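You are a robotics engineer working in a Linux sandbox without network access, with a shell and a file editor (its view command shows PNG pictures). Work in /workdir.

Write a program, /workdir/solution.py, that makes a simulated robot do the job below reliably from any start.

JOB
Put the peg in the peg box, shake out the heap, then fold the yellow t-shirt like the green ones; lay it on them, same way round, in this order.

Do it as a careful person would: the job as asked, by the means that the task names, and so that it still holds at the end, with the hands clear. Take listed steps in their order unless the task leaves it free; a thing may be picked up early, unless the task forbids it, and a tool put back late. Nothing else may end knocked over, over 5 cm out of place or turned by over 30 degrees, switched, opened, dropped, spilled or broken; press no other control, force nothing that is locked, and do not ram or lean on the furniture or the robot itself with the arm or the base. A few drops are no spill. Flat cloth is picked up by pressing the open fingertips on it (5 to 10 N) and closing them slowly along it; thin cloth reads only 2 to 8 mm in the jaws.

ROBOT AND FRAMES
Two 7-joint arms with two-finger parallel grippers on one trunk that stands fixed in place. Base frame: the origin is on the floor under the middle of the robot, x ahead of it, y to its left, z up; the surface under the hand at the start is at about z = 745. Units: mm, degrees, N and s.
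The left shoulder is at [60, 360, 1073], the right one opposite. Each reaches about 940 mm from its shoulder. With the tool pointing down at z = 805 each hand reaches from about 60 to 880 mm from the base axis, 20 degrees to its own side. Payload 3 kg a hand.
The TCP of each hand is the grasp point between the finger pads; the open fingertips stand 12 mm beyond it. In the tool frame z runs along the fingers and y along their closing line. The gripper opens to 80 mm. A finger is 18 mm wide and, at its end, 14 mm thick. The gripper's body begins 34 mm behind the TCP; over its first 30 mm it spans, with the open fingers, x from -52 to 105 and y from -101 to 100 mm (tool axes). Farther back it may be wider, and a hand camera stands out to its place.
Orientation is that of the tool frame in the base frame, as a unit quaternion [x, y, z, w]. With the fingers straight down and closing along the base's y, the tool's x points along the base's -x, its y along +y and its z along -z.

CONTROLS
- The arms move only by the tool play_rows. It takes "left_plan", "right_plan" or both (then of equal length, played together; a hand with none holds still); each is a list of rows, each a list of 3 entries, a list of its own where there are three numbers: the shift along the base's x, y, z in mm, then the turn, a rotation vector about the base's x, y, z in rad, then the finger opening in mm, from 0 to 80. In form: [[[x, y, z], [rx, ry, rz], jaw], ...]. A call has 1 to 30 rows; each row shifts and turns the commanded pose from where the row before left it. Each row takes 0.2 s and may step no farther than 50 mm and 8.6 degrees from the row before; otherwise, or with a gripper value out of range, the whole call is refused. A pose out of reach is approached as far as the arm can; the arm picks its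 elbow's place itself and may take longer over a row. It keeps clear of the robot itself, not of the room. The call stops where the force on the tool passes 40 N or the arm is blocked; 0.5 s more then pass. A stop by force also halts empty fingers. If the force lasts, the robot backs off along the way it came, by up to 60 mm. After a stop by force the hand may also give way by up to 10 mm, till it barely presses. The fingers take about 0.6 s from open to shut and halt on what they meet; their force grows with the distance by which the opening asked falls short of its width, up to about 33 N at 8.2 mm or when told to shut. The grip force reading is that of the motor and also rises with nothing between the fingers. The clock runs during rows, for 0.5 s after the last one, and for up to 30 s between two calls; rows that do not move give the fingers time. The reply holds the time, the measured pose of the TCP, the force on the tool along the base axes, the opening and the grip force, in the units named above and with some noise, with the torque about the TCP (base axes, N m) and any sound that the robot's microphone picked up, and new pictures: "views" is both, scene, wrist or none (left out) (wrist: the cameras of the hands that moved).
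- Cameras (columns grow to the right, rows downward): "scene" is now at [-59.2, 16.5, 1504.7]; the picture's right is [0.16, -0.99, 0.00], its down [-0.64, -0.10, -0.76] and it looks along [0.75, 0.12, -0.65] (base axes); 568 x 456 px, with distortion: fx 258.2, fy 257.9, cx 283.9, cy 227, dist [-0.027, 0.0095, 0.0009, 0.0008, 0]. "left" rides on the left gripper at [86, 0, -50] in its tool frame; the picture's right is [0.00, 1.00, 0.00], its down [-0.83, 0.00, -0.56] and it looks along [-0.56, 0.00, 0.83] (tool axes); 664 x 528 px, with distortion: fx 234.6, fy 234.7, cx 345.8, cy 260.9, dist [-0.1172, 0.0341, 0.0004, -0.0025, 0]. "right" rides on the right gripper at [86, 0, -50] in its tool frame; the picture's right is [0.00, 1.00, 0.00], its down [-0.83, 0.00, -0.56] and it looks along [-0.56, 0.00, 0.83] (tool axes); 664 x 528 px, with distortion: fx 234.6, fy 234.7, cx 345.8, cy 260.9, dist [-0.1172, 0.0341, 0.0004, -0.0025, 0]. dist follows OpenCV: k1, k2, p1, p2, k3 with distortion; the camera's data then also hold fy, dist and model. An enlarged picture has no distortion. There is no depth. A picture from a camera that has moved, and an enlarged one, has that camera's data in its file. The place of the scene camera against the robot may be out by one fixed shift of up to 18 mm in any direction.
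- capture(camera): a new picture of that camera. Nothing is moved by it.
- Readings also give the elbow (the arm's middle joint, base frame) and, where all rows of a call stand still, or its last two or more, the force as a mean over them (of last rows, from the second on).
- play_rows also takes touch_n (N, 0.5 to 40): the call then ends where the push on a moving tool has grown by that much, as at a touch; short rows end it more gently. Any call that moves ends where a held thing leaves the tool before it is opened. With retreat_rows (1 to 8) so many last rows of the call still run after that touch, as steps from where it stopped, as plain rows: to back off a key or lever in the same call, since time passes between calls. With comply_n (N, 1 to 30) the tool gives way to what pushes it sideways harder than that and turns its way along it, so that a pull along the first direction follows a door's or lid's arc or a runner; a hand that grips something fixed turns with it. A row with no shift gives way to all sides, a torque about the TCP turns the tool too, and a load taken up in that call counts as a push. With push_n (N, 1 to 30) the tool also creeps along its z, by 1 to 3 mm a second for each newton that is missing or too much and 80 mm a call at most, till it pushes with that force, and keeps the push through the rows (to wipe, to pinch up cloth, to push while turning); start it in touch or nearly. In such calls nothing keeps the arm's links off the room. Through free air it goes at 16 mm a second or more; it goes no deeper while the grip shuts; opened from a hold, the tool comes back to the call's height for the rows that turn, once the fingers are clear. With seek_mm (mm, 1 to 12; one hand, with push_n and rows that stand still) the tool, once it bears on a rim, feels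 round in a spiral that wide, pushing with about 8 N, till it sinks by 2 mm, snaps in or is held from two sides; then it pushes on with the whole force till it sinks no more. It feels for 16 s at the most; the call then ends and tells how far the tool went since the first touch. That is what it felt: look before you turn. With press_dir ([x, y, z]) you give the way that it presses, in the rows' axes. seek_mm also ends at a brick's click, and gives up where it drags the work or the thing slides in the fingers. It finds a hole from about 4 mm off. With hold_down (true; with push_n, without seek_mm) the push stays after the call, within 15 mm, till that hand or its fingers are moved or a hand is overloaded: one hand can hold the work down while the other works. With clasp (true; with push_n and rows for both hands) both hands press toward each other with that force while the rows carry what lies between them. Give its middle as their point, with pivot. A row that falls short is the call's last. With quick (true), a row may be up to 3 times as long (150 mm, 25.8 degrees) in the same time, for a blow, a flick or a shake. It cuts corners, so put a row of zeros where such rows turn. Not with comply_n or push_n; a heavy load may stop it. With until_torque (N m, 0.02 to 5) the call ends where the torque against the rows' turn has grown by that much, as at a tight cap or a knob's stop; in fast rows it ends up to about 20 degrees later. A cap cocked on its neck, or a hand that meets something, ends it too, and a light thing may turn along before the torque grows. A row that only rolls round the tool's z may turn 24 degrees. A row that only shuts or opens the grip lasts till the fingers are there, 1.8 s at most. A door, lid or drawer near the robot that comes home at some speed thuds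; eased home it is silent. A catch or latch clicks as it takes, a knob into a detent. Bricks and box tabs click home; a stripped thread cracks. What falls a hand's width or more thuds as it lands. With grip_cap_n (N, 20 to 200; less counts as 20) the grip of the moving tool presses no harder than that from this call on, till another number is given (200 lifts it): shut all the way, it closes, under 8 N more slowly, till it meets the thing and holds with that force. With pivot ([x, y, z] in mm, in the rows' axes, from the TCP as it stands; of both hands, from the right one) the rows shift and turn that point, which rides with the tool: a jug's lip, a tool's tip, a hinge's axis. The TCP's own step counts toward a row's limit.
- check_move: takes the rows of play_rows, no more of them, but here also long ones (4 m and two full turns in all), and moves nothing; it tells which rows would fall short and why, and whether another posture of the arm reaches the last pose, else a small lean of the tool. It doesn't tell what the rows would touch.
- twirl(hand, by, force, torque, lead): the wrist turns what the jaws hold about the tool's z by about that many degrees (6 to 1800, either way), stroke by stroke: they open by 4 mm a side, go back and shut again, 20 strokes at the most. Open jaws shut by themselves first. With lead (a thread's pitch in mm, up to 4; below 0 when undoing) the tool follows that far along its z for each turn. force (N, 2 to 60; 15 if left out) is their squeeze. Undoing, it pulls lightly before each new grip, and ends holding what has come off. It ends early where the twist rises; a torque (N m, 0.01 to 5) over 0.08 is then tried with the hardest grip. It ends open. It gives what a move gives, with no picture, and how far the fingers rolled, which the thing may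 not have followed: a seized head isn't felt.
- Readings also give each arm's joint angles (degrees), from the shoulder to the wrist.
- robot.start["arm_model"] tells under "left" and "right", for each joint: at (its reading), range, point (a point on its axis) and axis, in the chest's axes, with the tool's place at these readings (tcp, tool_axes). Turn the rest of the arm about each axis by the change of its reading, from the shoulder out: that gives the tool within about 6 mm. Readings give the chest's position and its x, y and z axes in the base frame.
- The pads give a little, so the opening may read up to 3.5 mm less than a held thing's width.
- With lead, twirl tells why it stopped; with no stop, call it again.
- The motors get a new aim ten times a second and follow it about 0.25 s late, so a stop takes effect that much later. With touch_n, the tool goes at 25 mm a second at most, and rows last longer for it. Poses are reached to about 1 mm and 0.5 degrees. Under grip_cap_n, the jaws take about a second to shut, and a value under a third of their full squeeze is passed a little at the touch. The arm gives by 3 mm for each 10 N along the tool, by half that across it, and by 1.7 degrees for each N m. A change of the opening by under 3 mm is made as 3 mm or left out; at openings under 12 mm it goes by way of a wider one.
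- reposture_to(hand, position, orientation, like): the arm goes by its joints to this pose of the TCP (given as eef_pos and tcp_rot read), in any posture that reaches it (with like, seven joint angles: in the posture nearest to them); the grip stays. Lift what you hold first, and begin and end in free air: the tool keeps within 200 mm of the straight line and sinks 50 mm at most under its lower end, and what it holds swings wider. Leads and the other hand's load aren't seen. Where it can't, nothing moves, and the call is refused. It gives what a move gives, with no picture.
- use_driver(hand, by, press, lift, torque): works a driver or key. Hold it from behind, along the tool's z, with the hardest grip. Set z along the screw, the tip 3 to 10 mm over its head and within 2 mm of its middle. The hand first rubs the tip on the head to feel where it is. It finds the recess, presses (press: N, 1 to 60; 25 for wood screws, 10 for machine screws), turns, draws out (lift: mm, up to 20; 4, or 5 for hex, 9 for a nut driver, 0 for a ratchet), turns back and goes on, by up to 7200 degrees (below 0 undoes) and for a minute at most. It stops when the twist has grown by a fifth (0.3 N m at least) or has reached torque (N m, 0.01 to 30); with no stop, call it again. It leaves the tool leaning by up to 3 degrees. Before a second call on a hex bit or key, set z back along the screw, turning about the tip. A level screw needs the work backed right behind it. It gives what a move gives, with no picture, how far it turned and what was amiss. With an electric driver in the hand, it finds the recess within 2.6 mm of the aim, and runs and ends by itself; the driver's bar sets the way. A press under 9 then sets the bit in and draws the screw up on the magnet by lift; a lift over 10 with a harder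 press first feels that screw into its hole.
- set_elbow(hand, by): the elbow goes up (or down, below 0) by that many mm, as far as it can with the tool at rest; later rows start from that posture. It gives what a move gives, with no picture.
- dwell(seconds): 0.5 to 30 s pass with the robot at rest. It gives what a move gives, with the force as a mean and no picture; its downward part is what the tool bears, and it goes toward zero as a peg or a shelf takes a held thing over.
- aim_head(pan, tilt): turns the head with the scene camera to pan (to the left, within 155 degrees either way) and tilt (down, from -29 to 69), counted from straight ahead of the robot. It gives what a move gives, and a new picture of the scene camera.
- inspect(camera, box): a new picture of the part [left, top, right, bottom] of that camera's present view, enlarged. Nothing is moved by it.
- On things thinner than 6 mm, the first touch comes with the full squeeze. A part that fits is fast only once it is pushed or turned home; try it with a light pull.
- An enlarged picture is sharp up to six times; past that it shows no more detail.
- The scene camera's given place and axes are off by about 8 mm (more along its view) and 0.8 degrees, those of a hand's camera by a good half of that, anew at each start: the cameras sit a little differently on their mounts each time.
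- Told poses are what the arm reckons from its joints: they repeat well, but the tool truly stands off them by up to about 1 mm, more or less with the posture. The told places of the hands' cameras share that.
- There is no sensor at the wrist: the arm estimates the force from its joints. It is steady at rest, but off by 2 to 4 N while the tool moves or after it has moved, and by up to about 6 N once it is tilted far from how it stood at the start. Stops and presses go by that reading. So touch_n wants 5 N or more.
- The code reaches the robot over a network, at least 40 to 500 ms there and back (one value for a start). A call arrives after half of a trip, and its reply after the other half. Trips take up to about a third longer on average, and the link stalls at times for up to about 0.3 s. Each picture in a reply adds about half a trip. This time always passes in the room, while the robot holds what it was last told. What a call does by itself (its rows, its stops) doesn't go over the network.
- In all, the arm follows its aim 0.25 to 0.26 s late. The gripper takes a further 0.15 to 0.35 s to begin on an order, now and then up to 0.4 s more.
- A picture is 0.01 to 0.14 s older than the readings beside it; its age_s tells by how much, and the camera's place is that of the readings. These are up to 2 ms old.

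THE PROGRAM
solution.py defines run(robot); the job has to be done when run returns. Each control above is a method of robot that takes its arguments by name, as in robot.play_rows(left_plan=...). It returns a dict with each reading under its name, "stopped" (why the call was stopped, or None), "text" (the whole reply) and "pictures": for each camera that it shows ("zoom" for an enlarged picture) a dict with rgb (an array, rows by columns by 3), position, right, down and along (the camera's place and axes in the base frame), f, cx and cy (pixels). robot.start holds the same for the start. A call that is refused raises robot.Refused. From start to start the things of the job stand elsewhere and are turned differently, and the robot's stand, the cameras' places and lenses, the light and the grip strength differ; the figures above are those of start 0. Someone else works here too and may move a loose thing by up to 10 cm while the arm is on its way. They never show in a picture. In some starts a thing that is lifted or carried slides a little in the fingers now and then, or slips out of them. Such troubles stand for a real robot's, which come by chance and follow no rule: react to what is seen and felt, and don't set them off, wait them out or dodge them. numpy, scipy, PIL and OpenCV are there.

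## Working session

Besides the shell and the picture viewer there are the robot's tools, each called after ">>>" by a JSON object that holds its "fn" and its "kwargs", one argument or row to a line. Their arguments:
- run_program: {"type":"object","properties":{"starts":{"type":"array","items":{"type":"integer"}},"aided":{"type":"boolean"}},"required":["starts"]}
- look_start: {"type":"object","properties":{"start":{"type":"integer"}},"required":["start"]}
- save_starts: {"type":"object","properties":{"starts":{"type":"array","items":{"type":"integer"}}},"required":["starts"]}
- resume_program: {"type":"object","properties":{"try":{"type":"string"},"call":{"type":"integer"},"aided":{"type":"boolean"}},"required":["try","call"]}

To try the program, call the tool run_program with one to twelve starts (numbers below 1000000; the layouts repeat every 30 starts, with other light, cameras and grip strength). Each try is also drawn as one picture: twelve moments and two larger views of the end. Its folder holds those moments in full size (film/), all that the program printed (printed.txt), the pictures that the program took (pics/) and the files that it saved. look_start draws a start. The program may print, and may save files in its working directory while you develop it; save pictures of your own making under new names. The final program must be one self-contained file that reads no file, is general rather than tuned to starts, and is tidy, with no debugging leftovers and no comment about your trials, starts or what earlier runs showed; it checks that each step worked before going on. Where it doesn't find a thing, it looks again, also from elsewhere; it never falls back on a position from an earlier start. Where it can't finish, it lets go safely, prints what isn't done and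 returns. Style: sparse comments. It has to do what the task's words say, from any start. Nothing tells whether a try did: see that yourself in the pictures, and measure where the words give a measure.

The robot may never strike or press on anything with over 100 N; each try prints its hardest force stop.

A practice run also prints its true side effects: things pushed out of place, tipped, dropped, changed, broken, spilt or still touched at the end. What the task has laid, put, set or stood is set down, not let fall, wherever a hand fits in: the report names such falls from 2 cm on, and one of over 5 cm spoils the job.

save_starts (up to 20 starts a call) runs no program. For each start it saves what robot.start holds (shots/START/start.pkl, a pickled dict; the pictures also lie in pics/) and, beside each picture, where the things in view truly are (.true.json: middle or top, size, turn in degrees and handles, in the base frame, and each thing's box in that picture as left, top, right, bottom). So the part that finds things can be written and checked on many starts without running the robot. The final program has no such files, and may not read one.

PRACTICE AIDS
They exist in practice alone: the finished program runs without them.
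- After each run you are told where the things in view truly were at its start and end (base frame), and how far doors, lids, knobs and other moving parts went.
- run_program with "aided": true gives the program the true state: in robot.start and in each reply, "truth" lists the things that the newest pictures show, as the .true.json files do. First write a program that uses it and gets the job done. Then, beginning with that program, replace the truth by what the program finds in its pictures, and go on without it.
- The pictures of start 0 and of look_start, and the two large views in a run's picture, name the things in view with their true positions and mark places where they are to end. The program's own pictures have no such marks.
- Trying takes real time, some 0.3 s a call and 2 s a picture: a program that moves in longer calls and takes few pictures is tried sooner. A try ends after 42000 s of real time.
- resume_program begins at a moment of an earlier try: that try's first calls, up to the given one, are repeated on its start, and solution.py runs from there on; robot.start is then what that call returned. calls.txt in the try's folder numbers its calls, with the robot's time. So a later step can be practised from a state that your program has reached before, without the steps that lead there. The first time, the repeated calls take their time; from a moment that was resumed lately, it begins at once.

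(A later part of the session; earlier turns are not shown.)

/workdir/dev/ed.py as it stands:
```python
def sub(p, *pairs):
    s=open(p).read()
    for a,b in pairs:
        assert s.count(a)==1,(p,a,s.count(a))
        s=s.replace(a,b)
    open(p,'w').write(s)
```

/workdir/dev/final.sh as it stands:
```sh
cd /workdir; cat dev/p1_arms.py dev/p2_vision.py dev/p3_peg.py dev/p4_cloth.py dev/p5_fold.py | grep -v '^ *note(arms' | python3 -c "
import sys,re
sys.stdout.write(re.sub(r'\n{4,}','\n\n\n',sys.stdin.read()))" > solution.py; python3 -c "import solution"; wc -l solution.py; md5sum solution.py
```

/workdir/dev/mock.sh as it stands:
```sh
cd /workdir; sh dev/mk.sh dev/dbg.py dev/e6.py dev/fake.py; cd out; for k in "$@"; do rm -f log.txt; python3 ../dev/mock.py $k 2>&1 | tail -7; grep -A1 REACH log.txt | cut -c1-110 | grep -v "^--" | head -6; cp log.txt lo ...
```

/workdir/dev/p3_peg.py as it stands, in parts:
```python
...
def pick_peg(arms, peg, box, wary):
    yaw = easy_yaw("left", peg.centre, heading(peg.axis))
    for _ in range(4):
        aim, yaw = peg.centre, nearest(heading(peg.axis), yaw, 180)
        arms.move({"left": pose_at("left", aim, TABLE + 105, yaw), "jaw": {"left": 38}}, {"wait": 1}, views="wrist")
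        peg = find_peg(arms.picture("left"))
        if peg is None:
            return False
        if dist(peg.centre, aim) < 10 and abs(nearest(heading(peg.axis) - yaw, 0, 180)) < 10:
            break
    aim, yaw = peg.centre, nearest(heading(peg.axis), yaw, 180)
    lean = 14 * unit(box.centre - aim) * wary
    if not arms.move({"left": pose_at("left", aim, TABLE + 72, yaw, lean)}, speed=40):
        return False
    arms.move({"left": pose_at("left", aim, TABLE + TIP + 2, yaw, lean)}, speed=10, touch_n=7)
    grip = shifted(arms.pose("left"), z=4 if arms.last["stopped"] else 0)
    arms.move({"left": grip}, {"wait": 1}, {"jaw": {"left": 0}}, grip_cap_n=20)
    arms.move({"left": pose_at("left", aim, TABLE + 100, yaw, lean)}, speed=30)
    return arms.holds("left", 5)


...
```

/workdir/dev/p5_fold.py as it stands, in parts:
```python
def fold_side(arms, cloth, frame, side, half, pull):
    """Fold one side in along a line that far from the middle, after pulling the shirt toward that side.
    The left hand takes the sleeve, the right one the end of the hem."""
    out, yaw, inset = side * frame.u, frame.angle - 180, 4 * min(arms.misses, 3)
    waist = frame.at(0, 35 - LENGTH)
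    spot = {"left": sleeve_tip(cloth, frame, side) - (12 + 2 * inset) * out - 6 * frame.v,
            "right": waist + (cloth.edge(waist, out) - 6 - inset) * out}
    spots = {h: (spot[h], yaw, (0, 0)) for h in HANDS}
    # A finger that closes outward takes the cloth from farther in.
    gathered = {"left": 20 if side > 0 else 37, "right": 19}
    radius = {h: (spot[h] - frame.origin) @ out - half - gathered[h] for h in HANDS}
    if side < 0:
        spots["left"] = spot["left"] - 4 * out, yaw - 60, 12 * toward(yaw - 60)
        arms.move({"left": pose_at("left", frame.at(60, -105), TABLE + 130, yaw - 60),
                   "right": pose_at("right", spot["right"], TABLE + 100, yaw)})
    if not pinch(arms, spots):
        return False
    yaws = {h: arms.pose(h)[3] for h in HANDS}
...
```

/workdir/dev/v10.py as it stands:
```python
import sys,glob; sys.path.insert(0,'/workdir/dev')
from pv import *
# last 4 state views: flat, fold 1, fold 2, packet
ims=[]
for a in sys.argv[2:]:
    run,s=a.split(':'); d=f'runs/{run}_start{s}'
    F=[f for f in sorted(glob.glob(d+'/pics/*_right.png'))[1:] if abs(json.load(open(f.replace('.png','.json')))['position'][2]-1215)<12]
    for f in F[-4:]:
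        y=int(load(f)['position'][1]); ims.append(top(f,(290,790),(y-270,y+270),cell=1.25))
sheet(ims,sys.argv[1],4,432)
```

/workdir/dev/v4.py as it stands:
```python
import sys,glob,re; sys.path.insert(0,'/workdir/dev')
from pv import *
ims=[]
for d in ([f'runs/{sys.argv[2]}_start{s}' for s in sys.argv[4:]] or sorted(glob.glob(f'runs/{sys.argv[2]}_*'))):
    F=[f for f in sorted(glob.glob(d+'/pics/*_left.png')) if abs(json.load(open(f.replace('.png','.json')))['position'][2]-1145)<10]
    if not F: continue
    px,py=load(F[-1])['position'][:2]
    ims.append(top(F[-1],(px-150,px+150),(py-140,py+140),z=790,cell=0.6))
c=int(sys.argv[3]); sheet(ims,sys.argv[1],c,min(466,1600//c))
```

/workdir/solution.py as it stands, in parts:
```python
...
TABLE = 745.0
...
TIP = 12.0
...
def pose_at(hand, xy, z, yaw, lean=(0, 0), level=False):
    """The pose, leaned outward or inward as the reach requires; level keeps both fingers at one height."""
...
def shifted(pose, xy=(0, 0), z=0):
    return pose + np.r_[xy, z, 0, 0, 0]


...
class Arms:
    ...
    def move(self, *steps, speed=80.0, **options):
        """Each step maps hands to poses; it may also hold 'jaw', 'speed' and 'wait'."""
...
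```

View /workdir/out/a.png

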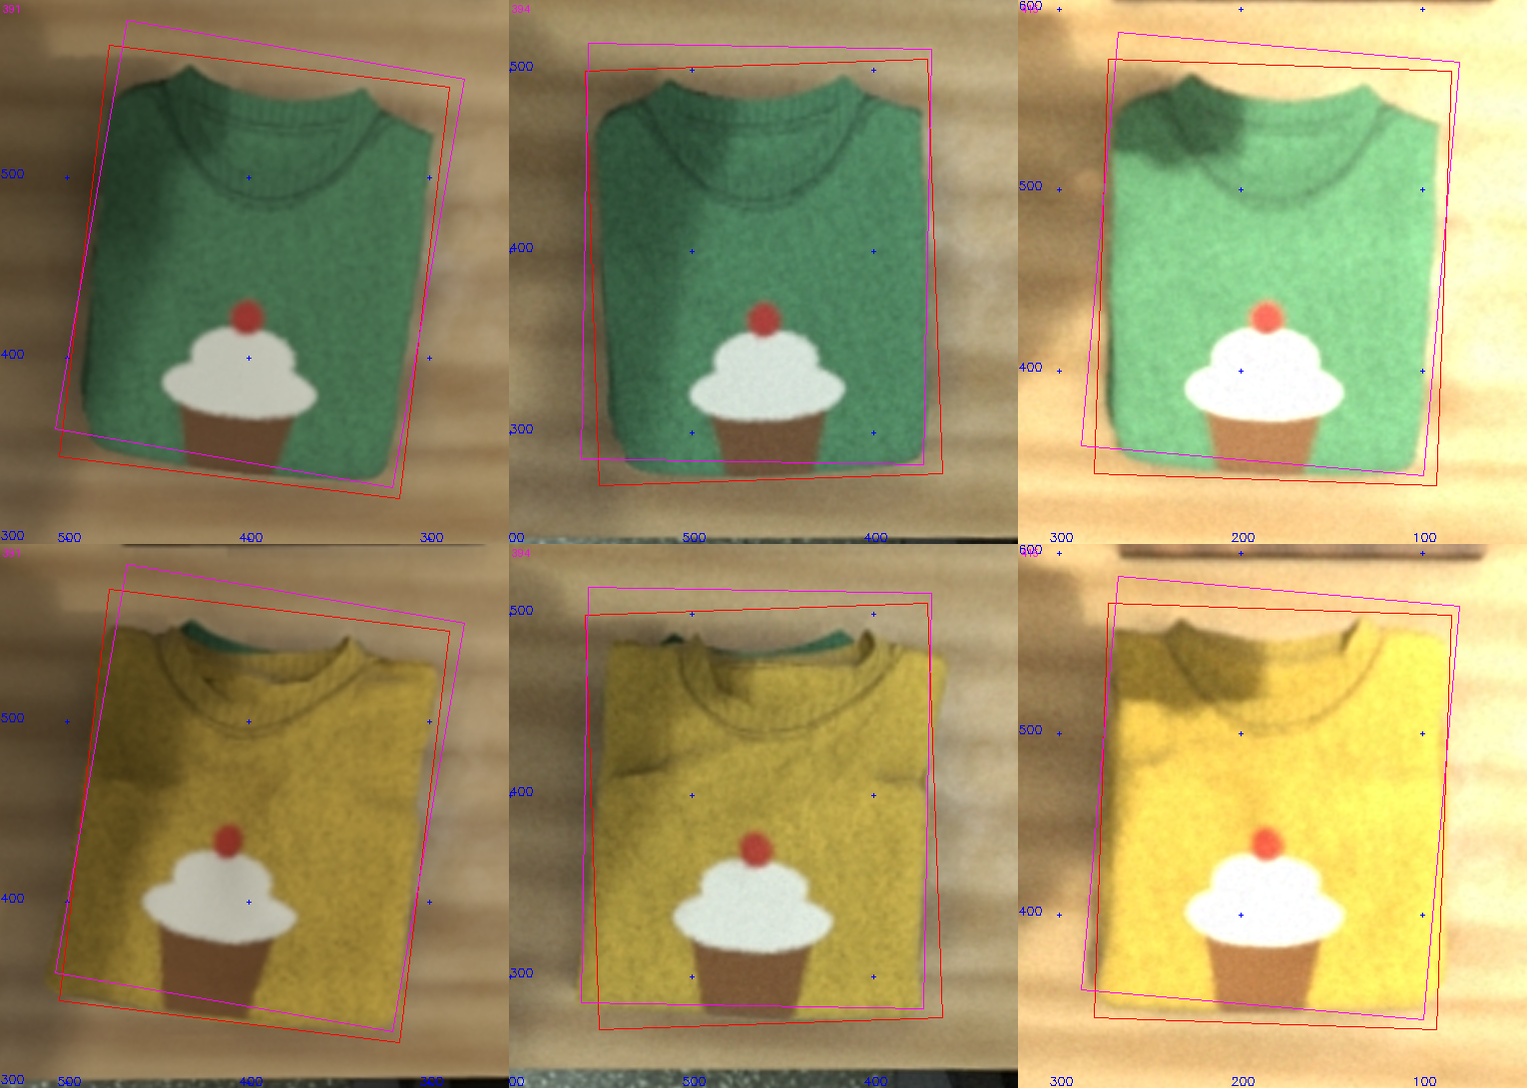

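```bash
cd /workdir && PYTHONPATH=dev python3 - <<'E'
from ed import sub
sub('dev/p5_fold.py',('{"left": 20 if side > 0 else 37, "right": 19}','{"left": 25 if side > 0 else 39, "right": 19}'))
sub('dev/p3_peg.py',('''    arms.move({"left": pose_at("left", aim, TABLE + TIP + 2, yaw, lean)}, speed=10, touch_n=7)
''','''    low = pose_at("left", aim, TABLE + TIP + 2, yaw, lean)
    arms.move({"left": shifted(low, z=24), "speed": 10}, {"left": low}, speed=2, touch_n=7)
'''))
E
sh dev/mock.sh 0 | tail -3 | cut -c1-150; sh dev/final.sh; python3 -m pyflakes solution.py 2>&1 | head; grep -n "note\|TUNE\|log(" solution.py; sed -n '/^def fit_shirt/,/^class Packet/p' solution.py; cp solution.py dev/final_b.py
```

```text
#96 +9 t=173.8 [do_job/flatten/open_further/open_heap]  quick=True rows=13 | r [435. 497.] 852.4 o=3.0 F=[0. 0
   REACH right [435. 497. 927.] 723
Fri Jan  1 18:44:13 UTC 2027
1069 solution.py
111550ba04865e84d8c8d52ad6e2edf8  solution.py
python3.13: No module named pyflakes
239:        r, g, b = np.moveaxis(np.log(smooth + 6), -1, 0)
276:    r, g, b = np.log(rgb[v[seen], u[seen]] + 6.0).T
282:    (r, g, b), (rg, gb) = np.log(px + 6).T, pic["tint"]
506:    dark = -np.log(pic["rgb"].max(-1).astype(np.float32) + 10)
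def fit_shirt(cloth, guess, folded=()):
    """Fit the flat shirt to the outline, leaving out sides that are folded in. Gives its frame and the misfit."""
    u = np.linspace(-66 if -1 in folded else -130, 66 if 1 in folded else 130, 36)
    sides = [(np.full(10, s * HALF), np.linspace(15 - LENGTH, -200, 10)) for s in (1, -1) if s not in folded]
    along = np.linspace(20 - LENGTH, -60, 24)

    def misfit(x):
        longer, crease = x[3:]
        ends = (u, top_edge(u) + longer), (u[::3], np.full(12, -LENGTH - longer))
        creases = [(np.full(24, s * crease), along) for s in folded if len(folded) == 2]
        return cloth.depth(Frame(x[:2], x[2]).at(*np.concatenate([*ends, *sides, *creases], axis=1)))

    fit = least_squares(misfit, np.r_[guess.origin, guess.angle, 4, 0.6 * HALF], loss="soft_l1", f_scale=4,
                        x_scale=[1, 1, 0.3, 1, 1], max_nfev=40)
    return Frame(fit.x[:2], fit.x[2]), math.sqrt(np.mean(fit.fun ** 2) + (fit.x[3] - 3) ** 2 / 2)


class Packet:
```

>>> {"fn": "run_program", "kwargs": {
  "starts": [420,426,428,430,431,432,433,435,436,437,440,441]
}}

```text
start 420: the program ran to its end; ended at 252 s after 67 calls; force stops 0; side effects: none; picture: runs/034_start420/film.png
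truly, at the start (base frame, mm): peg middle [657.0, 488.0, 763.0], turned 9.0 degrees; peg pot top [685.0, 367.0, 759.0], turned -90.0 degrees; yellow t-shirt middle [844.0, -253.0, 777.0], its own corners (two of the hem, then the upper outer ends) [[767.0, -232.0, 746.0], [839.0, -247.0, 746.0], [859.0, -362.0, 746.0], [817.0, -162.0, 746.0]], the middle of its top edge [916.0, -301.0, 750.0], 20% lying open; peg box middle [685.0, 367.0, 777.0], turned -90.0 degrees; small board middle [685.0, 415.0, 750.0], turned -90.0 degrees; folded green t-shirt middle [444.0, 469.0, 776.0], turned -80.0 degrees; folded green t-shirt middle [455.0, 481.0, 755.0], turned -82.0 degrees
truly, at the end (base frame, mm): peg middle [687.0, 366.0, 767.0], turned -47.0 degrees; peg pot top [685.0, 367.0, 759.0], turned -90.0 degrees; yellow t-shirt middle [444.0, 473.0, 800.0], its own corners (two of the hem, then the upper outer ends) [[526.0, 505.0, 797.0], [540.0, 447.0, 800.0], [462.0, 412.0, 798.0], [447.0, 499.0, 803.0]], the middle of its top edge [543.0, 479.0, 788.0], 26% lying open; folded green t-shirt middle [444.0, 469.0, 776.0], turned -80.0 degrees; folded green t-shirt middle [455.0, 481.0, 755.0], turned -82.0 degrees; peg box middle [685.0, 367.0, 777.0], turned -90.0 degrees; small board middle [685.0, 415.0, 750.0], turned -90.0 degrees

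start 426: the program ran to its end; ended at 203 s after 68 calls; force stops 0; side effects: none; picture: runs/034_start426/film.png
truly, at the start (base frame, mm): peg middle [653.0, 376.0, 763.0], turned -104.0 degrees; peg pot top [708.0, 239.0, 759.0], turned -14.0 degrees; yellow t-shirt middle [781.0, -380.0, 777.0], its own corners (two of the hem, then the upper outer ends) [[704.0, -359.0, 746.0], [776.0, -374.0, 746.0], [797.0, -489.0, 746.0], [753.0, -289.0, 746.0]], the middle of its top edge [853.0, -428.0, 750.0], 20% lying open; peg box middle [708.0, 239.0, 777.0], turned -14.0 degrees; small board middle [689.0, 263.0, 750.0], turned -89.0 degrees; folded green t-shirt middle [447.0, 336.0, 776.0], turned -84.0 degrees; folded green t-shirt middle [459.0, 345.0, 755.0], turned -86.0 degrees
truly, at the end (base frame, mm): peg middle [709.0, 237.0, 767.0], turned -60.0 degrees; peg pot top [708.0, 239.0, 759.0], turned -14.0 degrees; yellow t-shirt middle [431.0, 331.0, 799.0], its own corners (two of the hem, then the upper outer ends) [[512.0, 387.0, 796.0], [526.0, 307.0, 801.0], [418.0, 238.0, 803.0], [442.0, 312.0, 804.0]], the middle of its top edge [535.0, 351.0, 789.0], 28% lying open; folded green t-shirt middle [447.0, 336.0, 776.0], turned -84.0 degrees; folded green t-shirt middle [459.0, 345.0, 755.0], turned -86.0 degrees; peg box middle [708.0, 239.0, 777.0], turned -14.0 degrees; small board middle [689.0, 263.0, 750.0], turned -89.0 degrees

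start 428: the program ran to its end; ended at 262 s after 73 calls; force stops 0; side effects: none; picture: runs/034_start428/film.png
truly, at the start (base frame, mm): peg middle [638.0, 435.0, 763.0], turned -10.0 degrees; peg pot top [649.0, 317.0, 759.0], turned -85.0 degrees; yellow t-shirt middle [746.0, -299.0, 777.0], its own corners (two of the hem, then the upper outer ends) [[668.0, -311.0, 746.0], [739.0, -296.0, 746.0], [805.0, -393.0, 746.0], [684.0, -228.0, 746.0]], the middle of its top edge [832.0, -313.0, 750.0], 21% lying open; peg box middle [649.0, 317.0, 777.0], turned -85.0 degrees; small board middle [645.0, 365.0, 750.0], turned -85.0 degrees; folded green t-shirt middle [394.0, 381.0, 776.0], turned -82.0 degrees
truly, at the end (base frame, mm): peg middle [653.0, 315.0, 767.0], turned -42.0 degrees; peg pot top [649.0, 316.0, 759.0], turned -85.0 degrees; yellow t-shirt middle [376.0, 380.0, 799.0], its own corners (two of the hem, then the upper outer ends) [[444.0, 423.0, 795.0], [466.0, 367.0, 795.0], [417.0, 329.0, 796.0], [383.0, 444.0, 796.0]], the middle of its top edge [485.0, 386.0, 788.0], 27% lying open; folded green t-shirt middle [394.0, 381.0, 776.0], turned -82.0 degrees; folded green t-shirt middle [406.0, 391.0, 755.0], turned -84.0 degrees; peg box middle [649.0, 316.0, 777.0], turned -85.0 degrees; small board middle [645.0, 365.0, 750.0], turned -85.0 degrees

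start 430: the program ran to its end; ended at 421 s after 120 calls; force stops 0; side effects: none; picture: runs/034_start430/film.png
truly, at the start (base frame, mm): peg middle [632.0, 413.0, 763.0], turned -156.0 degrees; peg pot top [667.0, 315.0, 759.0], turned 84.0 degrees; yellow t-shirt middle [723.0, -326.0, 777.0], its own corners (two of the hem, then the upper outer ends) [[652.0, -362.0, 746.0], [716.0, -325.0, 746.0], [808.0, -397.0, 746.0], [642.0, -277.0, 746.0]], the middle of its top edge [809.0, -313.0, 750.0], 21% lying open; peg box middle [667.0, 315.0, 777.0], turned 84.0 degrees; small board middle [661.0, 310.0, 750.0], turned -80.0 degrees; folded green t-shirt middle [412.0, 355.0, 776.0], turned -82.0 degrees; folded green t-shirt middle [423.0, 365.0, 755.0], turned -85.0 degrees
truly, at the end (base frame, mm): peg middle [665.0, 311.0, 767.0], turned 129.0 degrees; peg pot top [667.0, 309.0, 759.0], turned 85.0 degrees; yellow t-shirt middle [398.0, 347.0, 799.0], its own corners (two of the hem, then the upper outer ends) [[478.0, 389.0, 799.0], [484.0, 340.0, 798.0], [404.0, 252.0, 791.0], [429.0, 312.0, 805.0]], the middle of its top edge [507.0, 343.0, 788.0], 27% lying open; folded green t-shirt middle [412.0, 355.0, 776.0], turned -82.0 degrees; folded green t-shirt middle [423.0, 365.0, 755.0], turned -85.0 degrees; peg box middle [667.0, 309.0, 777.0], turned 85.0 degrees; small board middle [661.0, 310.0, 750.0], turned -80.0 degrees

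start 431: the program ran to its end; ended at 223 s after 67 calls; force stops 0; side effects: none; picture: runs/034_start431/film.png
truly, at the start (base frame, mm): peg middle [642.0, 427.0, 763.0], turned -3.0 degrees; peg pot top [635.0, 267.0, 759.0], turned -90.0 degrees; yellow t-shirt middle [806.0, -335.0, 777.0], its own corners (two of the hem, then the upper outer ends) [[728.0, -344.0, 746.0], [799.0, -331.0, 746.0], [862.0, -430.0, 746.0], [747.0, -261.0, 746.0]], the middle of its top edge [891.0, -352.0, 750.0], 20% lying open; peg box middle [635.0, 267.0, 777.0], turned -90.0 degrees; small board middle [635.0, 315.0, 750.0], turned -90.0 degrees; folded green t-shirt middle [389.0, 362.0, 776.0], turned -86.0 degrees; folded green t-shirt middle [401.0, 368.0, 755.0], turned -89.0 degrees
truly, at the end (base frame, mm): peg middle [636.0, 267.0, 767.0], turned -49.0 degrees; peg pot top [635.0, 267.0, 759.0], turned -90.0 degrees; yellow t-shirt middle [371.0, 362.0, 799.0], its own corners (two of the hem, then the upper outer ends) [[460.0, 393.0, 796.0], [462.0, 338.0, 799.0], [371.0, 264.0, 801.0], [395.0, 329.0, 806.0]], the middle of its top edge [480.0, 367.0, 789.0], 27% lying open; folded green t-shirt middle [389.0, 362.0, 776.0], turned -86.0 degrees; folded green t-shirt middle [401.0, 368.0, 755.0], turned -89.0 degrees; peg box middle [635.0, 267.0, 777.0], turned -90.0 degrees; small board middle [635.0, 315.0, 750.0], turned -90.0 degrees

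start 432: the program ran to its end; ended at 277 s after 72 calls; force stops 0; side effects: none; picture: runs/034_start432/film.png
truly, at the start (base frame, mm): peg middle [646.0, 445.0, 763.0], turned -68.0 degrees; peg pot top [635.0, 317.0, 759.0], turned -90.0 degrees; yellow t-shirt middle [729.0, -288.0, 777.0], its own corners (two of the hem, then the upper outer ends) [[651.0, -301.0, 746.0], [722.0, -286.0, 746.0], [788.0, -382.0, 746.0], [666.0, -217.0, 746.0]], the middle of its top edge [815.0, -302.0, 750.0], 21% lying open; peg box middle [635.0, 317.0, 777.0], turned -90.0 degrees; folded green t-shirt middle [407.0, 408.0, 776.0], turned -93.0 degrees; folded green t-shirt middle [417.0, 408.0, 755.0], turned -95.0 degrees; small board middle [635.0, 365.0, 750.0], turned -90.0 degrees
truly, at the end (base frame, mm): peg middle [637.0, 313.0, 767.0], turned -49.0 degrees; peg pot top [635.0, 317.0, 759.0], turned -90.0 degrees; yellow t-shirt middle [400.0, 408.0, 800.0], its own corners (two of the hem, then the upper outer ends) [[486.0, 430.0, 796.0], [494.0, 366.0, 799.0], [396.0, 338.0, 798.0], [415.0, 367.0, 807.0]], the middle of its top edge [511.0, 389.0, 789.0], 27% lying open; folded green t-shirt middle [407.0, 408.0, 776.0], turned -93.0 degrees; folded green t-shirt middle [417.0, 408.0, 755.0], turned -95.0 degrees; peg box middle [635.0, 317.0, 777.0], turned -90.0 degrees; small board middle [635.0, 365.0, 750.0], turned -90.0 degrees

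start 433: the program ran to its end; ended at 245 s after 68 calls; force stops 0; side effects: none; picture: runs/034_start433/film.png
truly, at the start (base frame, mm): peg middle [575.0, 392.0, 763.0], turned -81.0 degrees; peg pot top [699.0, 312.0, 759.0], turned -164.0 degrees; yellow t-shirt middle [775.0, -358.0, 777.0], its own corners (two of the hem, then the upper outer ends) [[696.0, -354.0, 746.0], [769.0, -354.0, 746.0], [813.0, -462.0, 746.0], [729.0, -276.0, 746.0]], the middle of its top edge [856.0, -390.0, 750.0], 20% lying open; small board middle [635.0, 315.0, 750.0], turned -90.0 degrees; peg box middle [699.0, 312.0, 777.0], turned -164.0 degrees; folded green t-shirt middle [391.0, 348.0, 776.0], turned -94.0 degrees; folded green t-shirt middle [401.0, 348.0, 755.0], turned -96.0 degrees
truly, at the end (base frame, mm): peg middle [695.0, 308.0, 767.0], turned -123.0 degrees; peg pot top [699.0, 312.0, 759.0], turned -164.0 degrees; yellow t-shirt middle [382.0, 340.0, 800.0], its own corners (two of the hem, then the upper outer ends) [[474.0, 374.0, 798.0], [480.0, 310.0, 797.0], [381.0, 299.0, 795.0], [394.0, 309.0, 810.0]], the middle of its top edge [486.0, 324.0, 803.0], 27% lying open; folded green t-shirt middle [391.0, 348.0, 776.0], turned -94.0 degrees; folded green t-shirt middle [401.0, 348.0, 755.0], turned -96.0 degrees; small board middle [635.0, 315.0, 750.0], turned -90.0 degrees; peg box middle [699.0, 312.0, 777.0], turned -164.0 degrees

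start 435: the program ran to its end; ended at 256 s after 68 calls; force stops 0; side effects: none; picture: runs/034_start435/film.png
truly, at the start (base frame, mm): peg middle [679.0, 448.0, 763.0], turned 109.0 degrees; peg pot top [679.0, 318.0, 759.0], turned -94.0 degrees; yellow t-shirt middle [799.0, -305.0, 777.0], its own corners (two of the hem, then the upper outer ends) [[722.0, -324.0, 746.0], [792.0, -303.0, 746.0], [865.0, -394.0, 746.0], [732.0, -239.0, 746.0]], the middle of its top edge [886.0, -313.0, 750.0], 20% lying open; peg box middle [679.0, 318.0, 777.0], turned -94.0 degrees; small board middle [682.0, 366.0, 750.0], turned -94.0 degrees; folded green t-shirt middle [444.0, 441.0, 776.0], turned -93.0 degrees; folded green t-shirt middle [454.0, 440.0, 755.0], turned -96.0 degrees
truly, at the end (base frame, mm): peg middle [678.0, 318.0, 767.0], turned 127.0 degrees; peg pot top [679.0, 318.0, 759.0], turned -94.0 degrees; yellow t-shirt middle [425.0, 446.0, 799.0], its own corners (two of the hem, then the upper outer ends) [[520.0, 476.0, 798.0], [522.0, 404.0, 796.0], [437.0, 384.0, 796.0], [421.0, 510.0, 796.0]], the middle of its top edge [535.0, 448.0, 789.0], 28% lying open; folded green t-shirt middle [445.0, 441.0, 776.0], turned -93.0 degrees; folded green t-shirt middle [454.0, 440.0, 755.0], turned -96.0 degrees; peg box middle [679.0, 318.0, 777.0], turned -94.0 degrees; small board middle [682.0, 366.0, 750.0], turned -94.0 degrees

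start 436: the program ran to its end; ended at 243 s after 68 calls; force stops 0; side effects: none; picture: runs/034_start436/film.png
truly, at the start (base frame, mm): peg middle [635.0, 385.0, 763.0], turned -15.0 degrees; peg pot top [635.0, 267.0, 759.0], turned -90.0 degrees; yellow t-shirt middle [713.0, -329.0, 777.0], its own corners (two of the hem, then the upper outer ends) [[634.0, -333.0, 746.0], [706.0, -326.0, 746.0], [762.0, -429.0, 746.0], [659.0, -252.0, 746.0]], the middle of its top edge [797.0, -353.0, 750.0], 21% lying open; peg box middle [635.0, 267.0, 777.0], turned -90.0 degrees; small board middle [635.0, 315.0, 750.0], turned -90.0 degrees; folded green t-shirt middle [407.0, 366.0, 776.0], turned -94.0 degrees; folded green t-shirt middle [417.0, 365.0, 755.0], turned -97.0 degrees; red-checked towel middle [770.0, 536.0, 771.0], its own corners [[755.0, 516.0, 746.0], [872.0, 499.0, 752.0], [746.0, 493.0, 794.0], [638.0, 504.0, 754.0]], 16% lying open
truly, at the end (base frame, mm): peg middle [636.0, 269.0, 767.0], turned -48.0 degrees; peg pot top [635.0, 267.0, 759.0], turned -90.0 degrees; yellow t-shirt middle [381.0, 394.0, 801.0], its own corners (two of the hem, then the upper outer ends) [[464.0, 396.0, 789.0], [408.0, 417.0, 788.0], [408.0, 396.0, 794.0], [408.0, 332.0, 791.0]], the middle of its top edge [501.0, 381.0, 788.0], 27% lying open; folded green t-shirt middle [407.0, 366.0, 776.0], turned -94.0 degrees; folded green t-shirt middle [417.0, 365.0, 755.0], turned -97.0 degrees; peg box middle [635.0, 267.0, 777.0], turned -90.0 degrees; small board middle [635.0, 315.0, 750.0], turned -90.0 degrees

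start 437: the program ran to its end; ended at 239 s after 67 calls; force stops 0; side effects: none; picture: runs/034_start437/film.png
truly, at the start (base frame, mm): peg middle [575.0, 453.0, 759.0], turned 96.0 degrees; peg pot top [656.0, 287.0, 759.0], turned -100.0 degrees; yellow t-shirt middle [727.0, -317.0, 777.0], its own corners (two of the hem, then the upper outer ends) [[653.0, -346.0, 746.0], [719.0, -316.0, 746.0], [804.0, -396.0, 746.0], [651.0, -261.0, 746.0]], the middle of its top edge [814.0, -313.0, 750.0], 21% lying open; peg box middle [656.0, 287.0, 777.0], turned -100.0 degrees; small board middle [630.0, 314.0, 750.0], turned -91.0 degrees; folded green t-shirt middle [397.0, 361.0, 776.0], turned -89.0 degrees; folded green t-shirt middle [407.0, 364.0, 755.0], turned -92.0 degrees; red-checked towel middle [770.0, 536.0, 771.0], its own corners [[755.0, 516.0, 746.0], [873.0, 499.0, 752.0], [746.0, 493.0, 794.0], [638.0, 504.0, 754.0]], 16% lying open
truly, at the end (base frame, mm): peg middle [653.0, 286.0, 767.0], turned 114.0 degrees; peg pot top [656.0, 287.0, 759.0], turned -99.0 degrees; yellow t-shirt middle [389.0, 364.0, 799.0], its own corners (two of the hem, then the upper outer ends) [[471.0, 402.0, 797.0], [486.0, 324.0, 795.0], [415.0, 303.0, 795.0], [405.0, 319.0, 806.0]], the middle of its top edge [492.0, 370.0, 788.0], 27% lying open; folded green t-shirt middle [397.0, 361.0, 776.0], turned -89.0 degrees; folded green t-shirt middle [407.0, 364.0, 755.0], turned -92.0 degrees; small board middle [630.0, 314.0, 750.0], turned -91.0 degrees; peg box middle [656.0, 287.0, 777.0], turned -99.0 degrees

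start 440: the program ran to its end; ended at 569 s after 151 calls; force stops 0; side effects: none; picture: runs/034_start440/film.png
truly, at the start (base frame, mm): peg middle [641.0, 203.0, 763.0], turned 26.0 degrees; peg pot top [644.0, 68.0, 759.0], turned -93.0 degrees; yellow t-shirt middle [771.0, -561.0, 777.0], its own corners (two of the hem, then the upper outer ends) [[692.0, -558.0, 746.0], [765.0, -557.0, 746.0], [811.0, -664.0, 746.0], [724.0, -479.0, 746.0]], the middle of its top edge [852.0, -591.0, 750.0], 21% lying open; peg box middle [644.0, 68.0, 777.0], turned -93.0 degrees; folded green t-shirt middle [405.0, 186.0, 776.0], turned -85.0 degrees; folded green t-shirt middle [417.0, 193.0, 755.0], turned -88.0 degrees; small board middle [647.0, 116.0, 750.0], turned -93.0 degrees
truly, at the end (base frame, mm): peg middle [647.0, 65.0, 767.0], turned -50.0 degrees; peg pot top [644.0, 68.0, 759.0], turned -93.0 degrees; yellow t-shirt middle [394.0, 184.0, 800.0], its own corners (two of the hem, then the upper outer ends) [[481.0, 232.0, 797.0], [485.0, 157.0, 798.0], [388.0, 120.0, 798.0], [418.0, 142.0, 808.0]], the middle of its top edge [498.0, 182.0, 788.0], 26% lying open; folded green t-shirt middle [405.0, 186.0, 776.0], turned -85.0 degrees; folded green t-shirt middle [417.0, 193.0, 755.0], turned -88.0 degrees; peg box middle [644.0, 68.0, 777.0], turned -93.0 degrees; small board middle [647.0, 116.0, 750.0], turned -93.0 degrees

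start 441: the program ran to its end; ended at 239 s after 74 calls; force stops 0; side effects: none; picture: runs/034_start441/film.png
truly, at the start (base frame, mm): peg middle [624.0, 448.0, 753.0], turned 176.0 degrees; peg pot top [635.0, 267.0, 759.0], turned -90.0 degrees; yellow t-shirt middle [687.0, -355.0, 777.0], its own corners (two of the hem, then the upper outer ends) [[616.0, -389.0, 746.0], [680.0, -354.0, 746.0], [770.0, -428.0, 746.0], [608.0, -304.0, 746.0]], the middle of its top edge [774.0, -344.0, 750.0], 20% lying open; peg box middle [635.0, 267.0, 777.0], turned -90.0 degrees; small board middle [635.0, 315.0, 750.0], turned -90.0 degrees; folded green t-shirt middle [397.0, 348.0, 776.0], turned -86.0 degrees; folded green t-shirt middle [409.0, 354.0, 755.0], turned -89.0 degrees; red-checked towel middle [770.0, 536.0, 771.0], its own corners [[755.0, 516.0, 746.0], [872.0, 499.0, 752.0], [746.0, 493.0, 794.0], [638.0, 504.0, 754.0]], 16% lying open
truly, at the end (base frame, mm): peg middle [642.0, 270.0, 767.0], turned 133.0 degrees; peg pot top [635.0, 267.0, 759.0], turned -90.0 degrees; yellow t-shirt middle [380.0, 349.0, 800.0], its own corners (two of the hem, then the upper outer ends) [[467.0, 386.0, 802.0], [469.0, 318.0, 799.0], [385.0, 256.0, 801.0], [404.0, 331.0, 793.0]], the middle of its top edge [491.0, 355.0, 788.0], 27% lying open; folded green t-shirt middle [397.0, 348.0, 776.0], turned -86.0 degrees; folded green t-shirt middle [409.0, 354.0, 755.0], turned -89.0 degrees; peg box middle [635.0, 267.0, 777.0], turned -90.0 degrees; small board middle [635.0, 315.0, 750.0], turned -90.0 degrees
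```

```bash
cd /workdir && python3 dev/v4.py out/a.png 034 4; cp out/a.png out/stacks034.png; for d in runs/034_*; do echo "$d: $(grep -v '^$' $d/printed.txt | head -2 | cut -c1-150)"; done
```

```text
runs/034_start420: 
runs/034_start426: 
runs/034_start428: 
runs/034_start430: 
runs/034_start431: 
runs/034_start432: 
runs/034_start433: 
runs/034_start435: 
runs/034_start436: 
runs/034_start437: 
runs/034_start440: 
runs/034_start441: 
```

View /workdir/out/a.png

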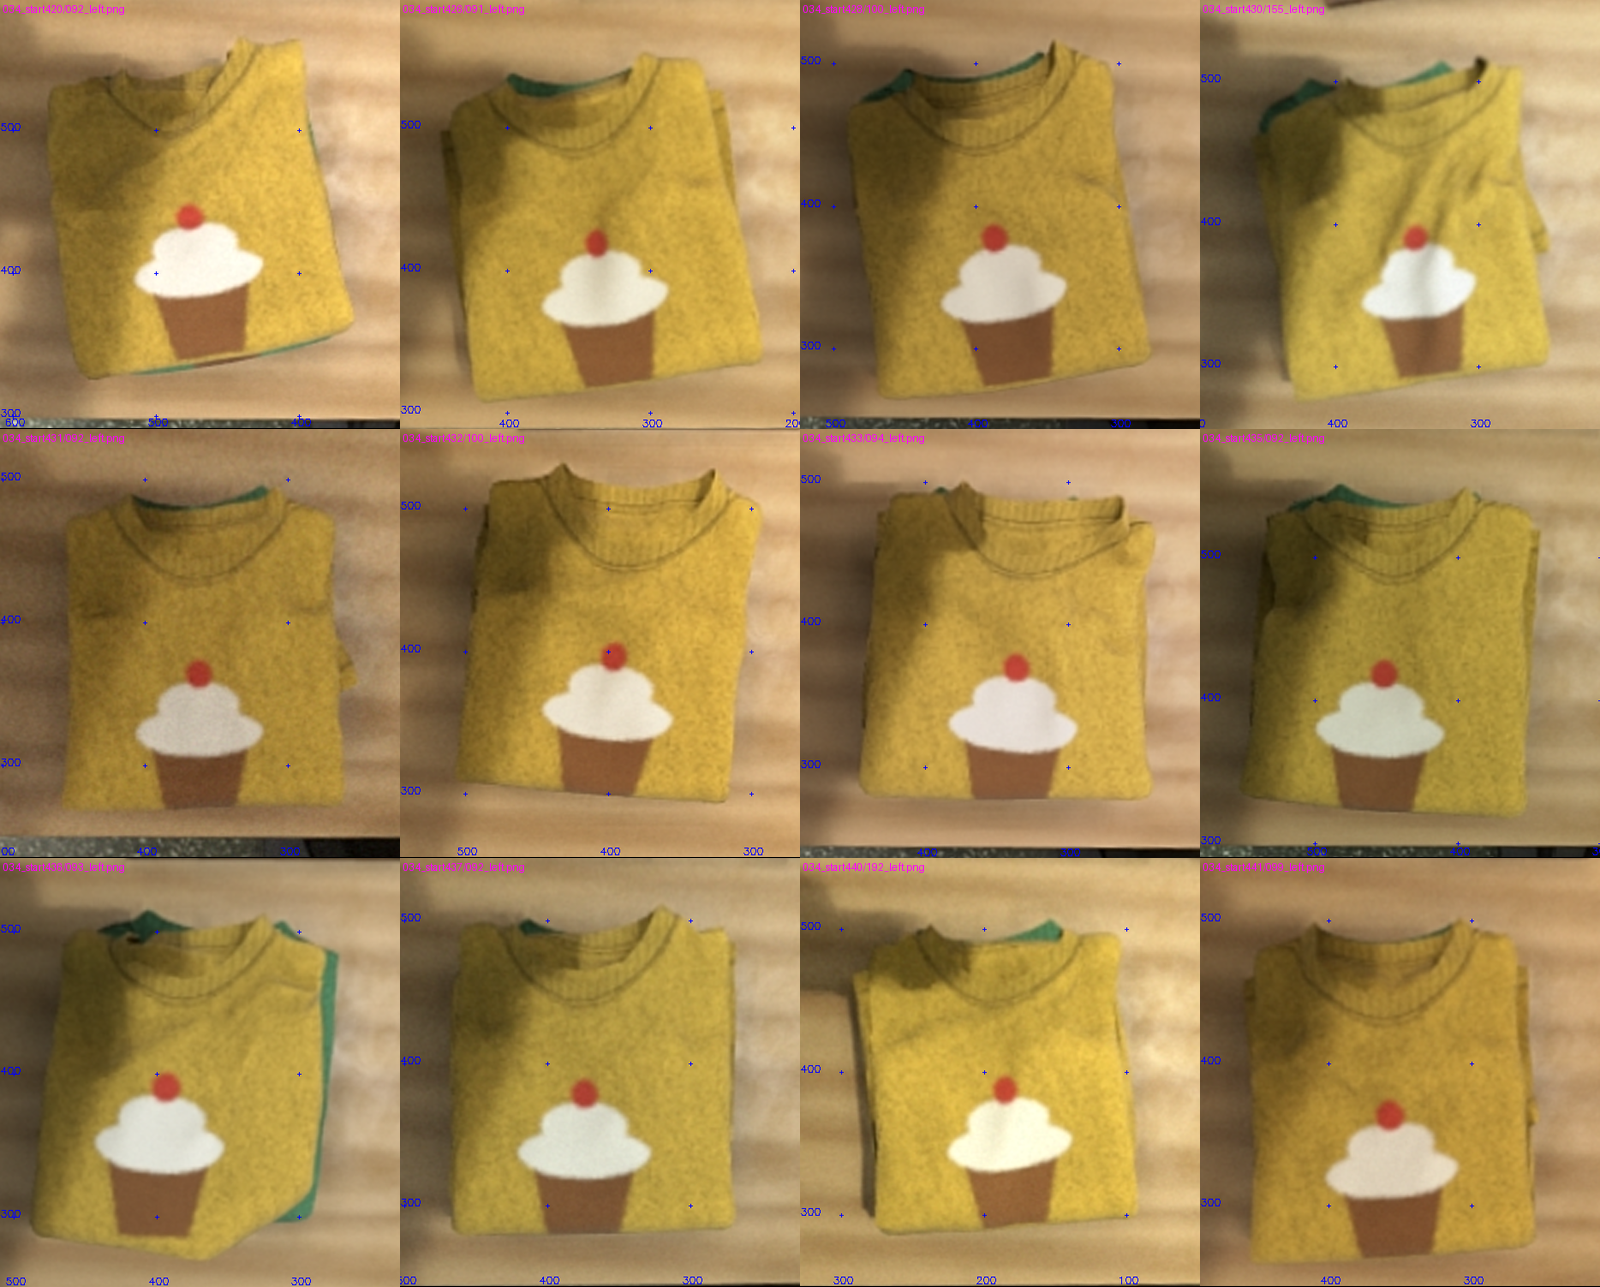

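```bash
cd /workdir && tail -16 runs/034_start436/calls.txt | cut -c1-260; python3 dev/v10.py out/a.png 034:436 034:430 034:431
```

```text
53 190.3 s play_rows
54 203.6 s play_rows
55 205.0 s play_rows
56 207.9 s play_rows
57 211.2 s play_rows
58 213.7 s play_rows
59 216.6 s play_rows
60 218.4 s reposture_to
61 219.8 s reposture_to
62 221.8 s play_rows
63 225.1 s play_rows
64 228.2 s play_rows
65 230.5 s play_rows
66 236.1 s play_rows
67 239.3 s play_rows
68 242.4 s play_rows
```

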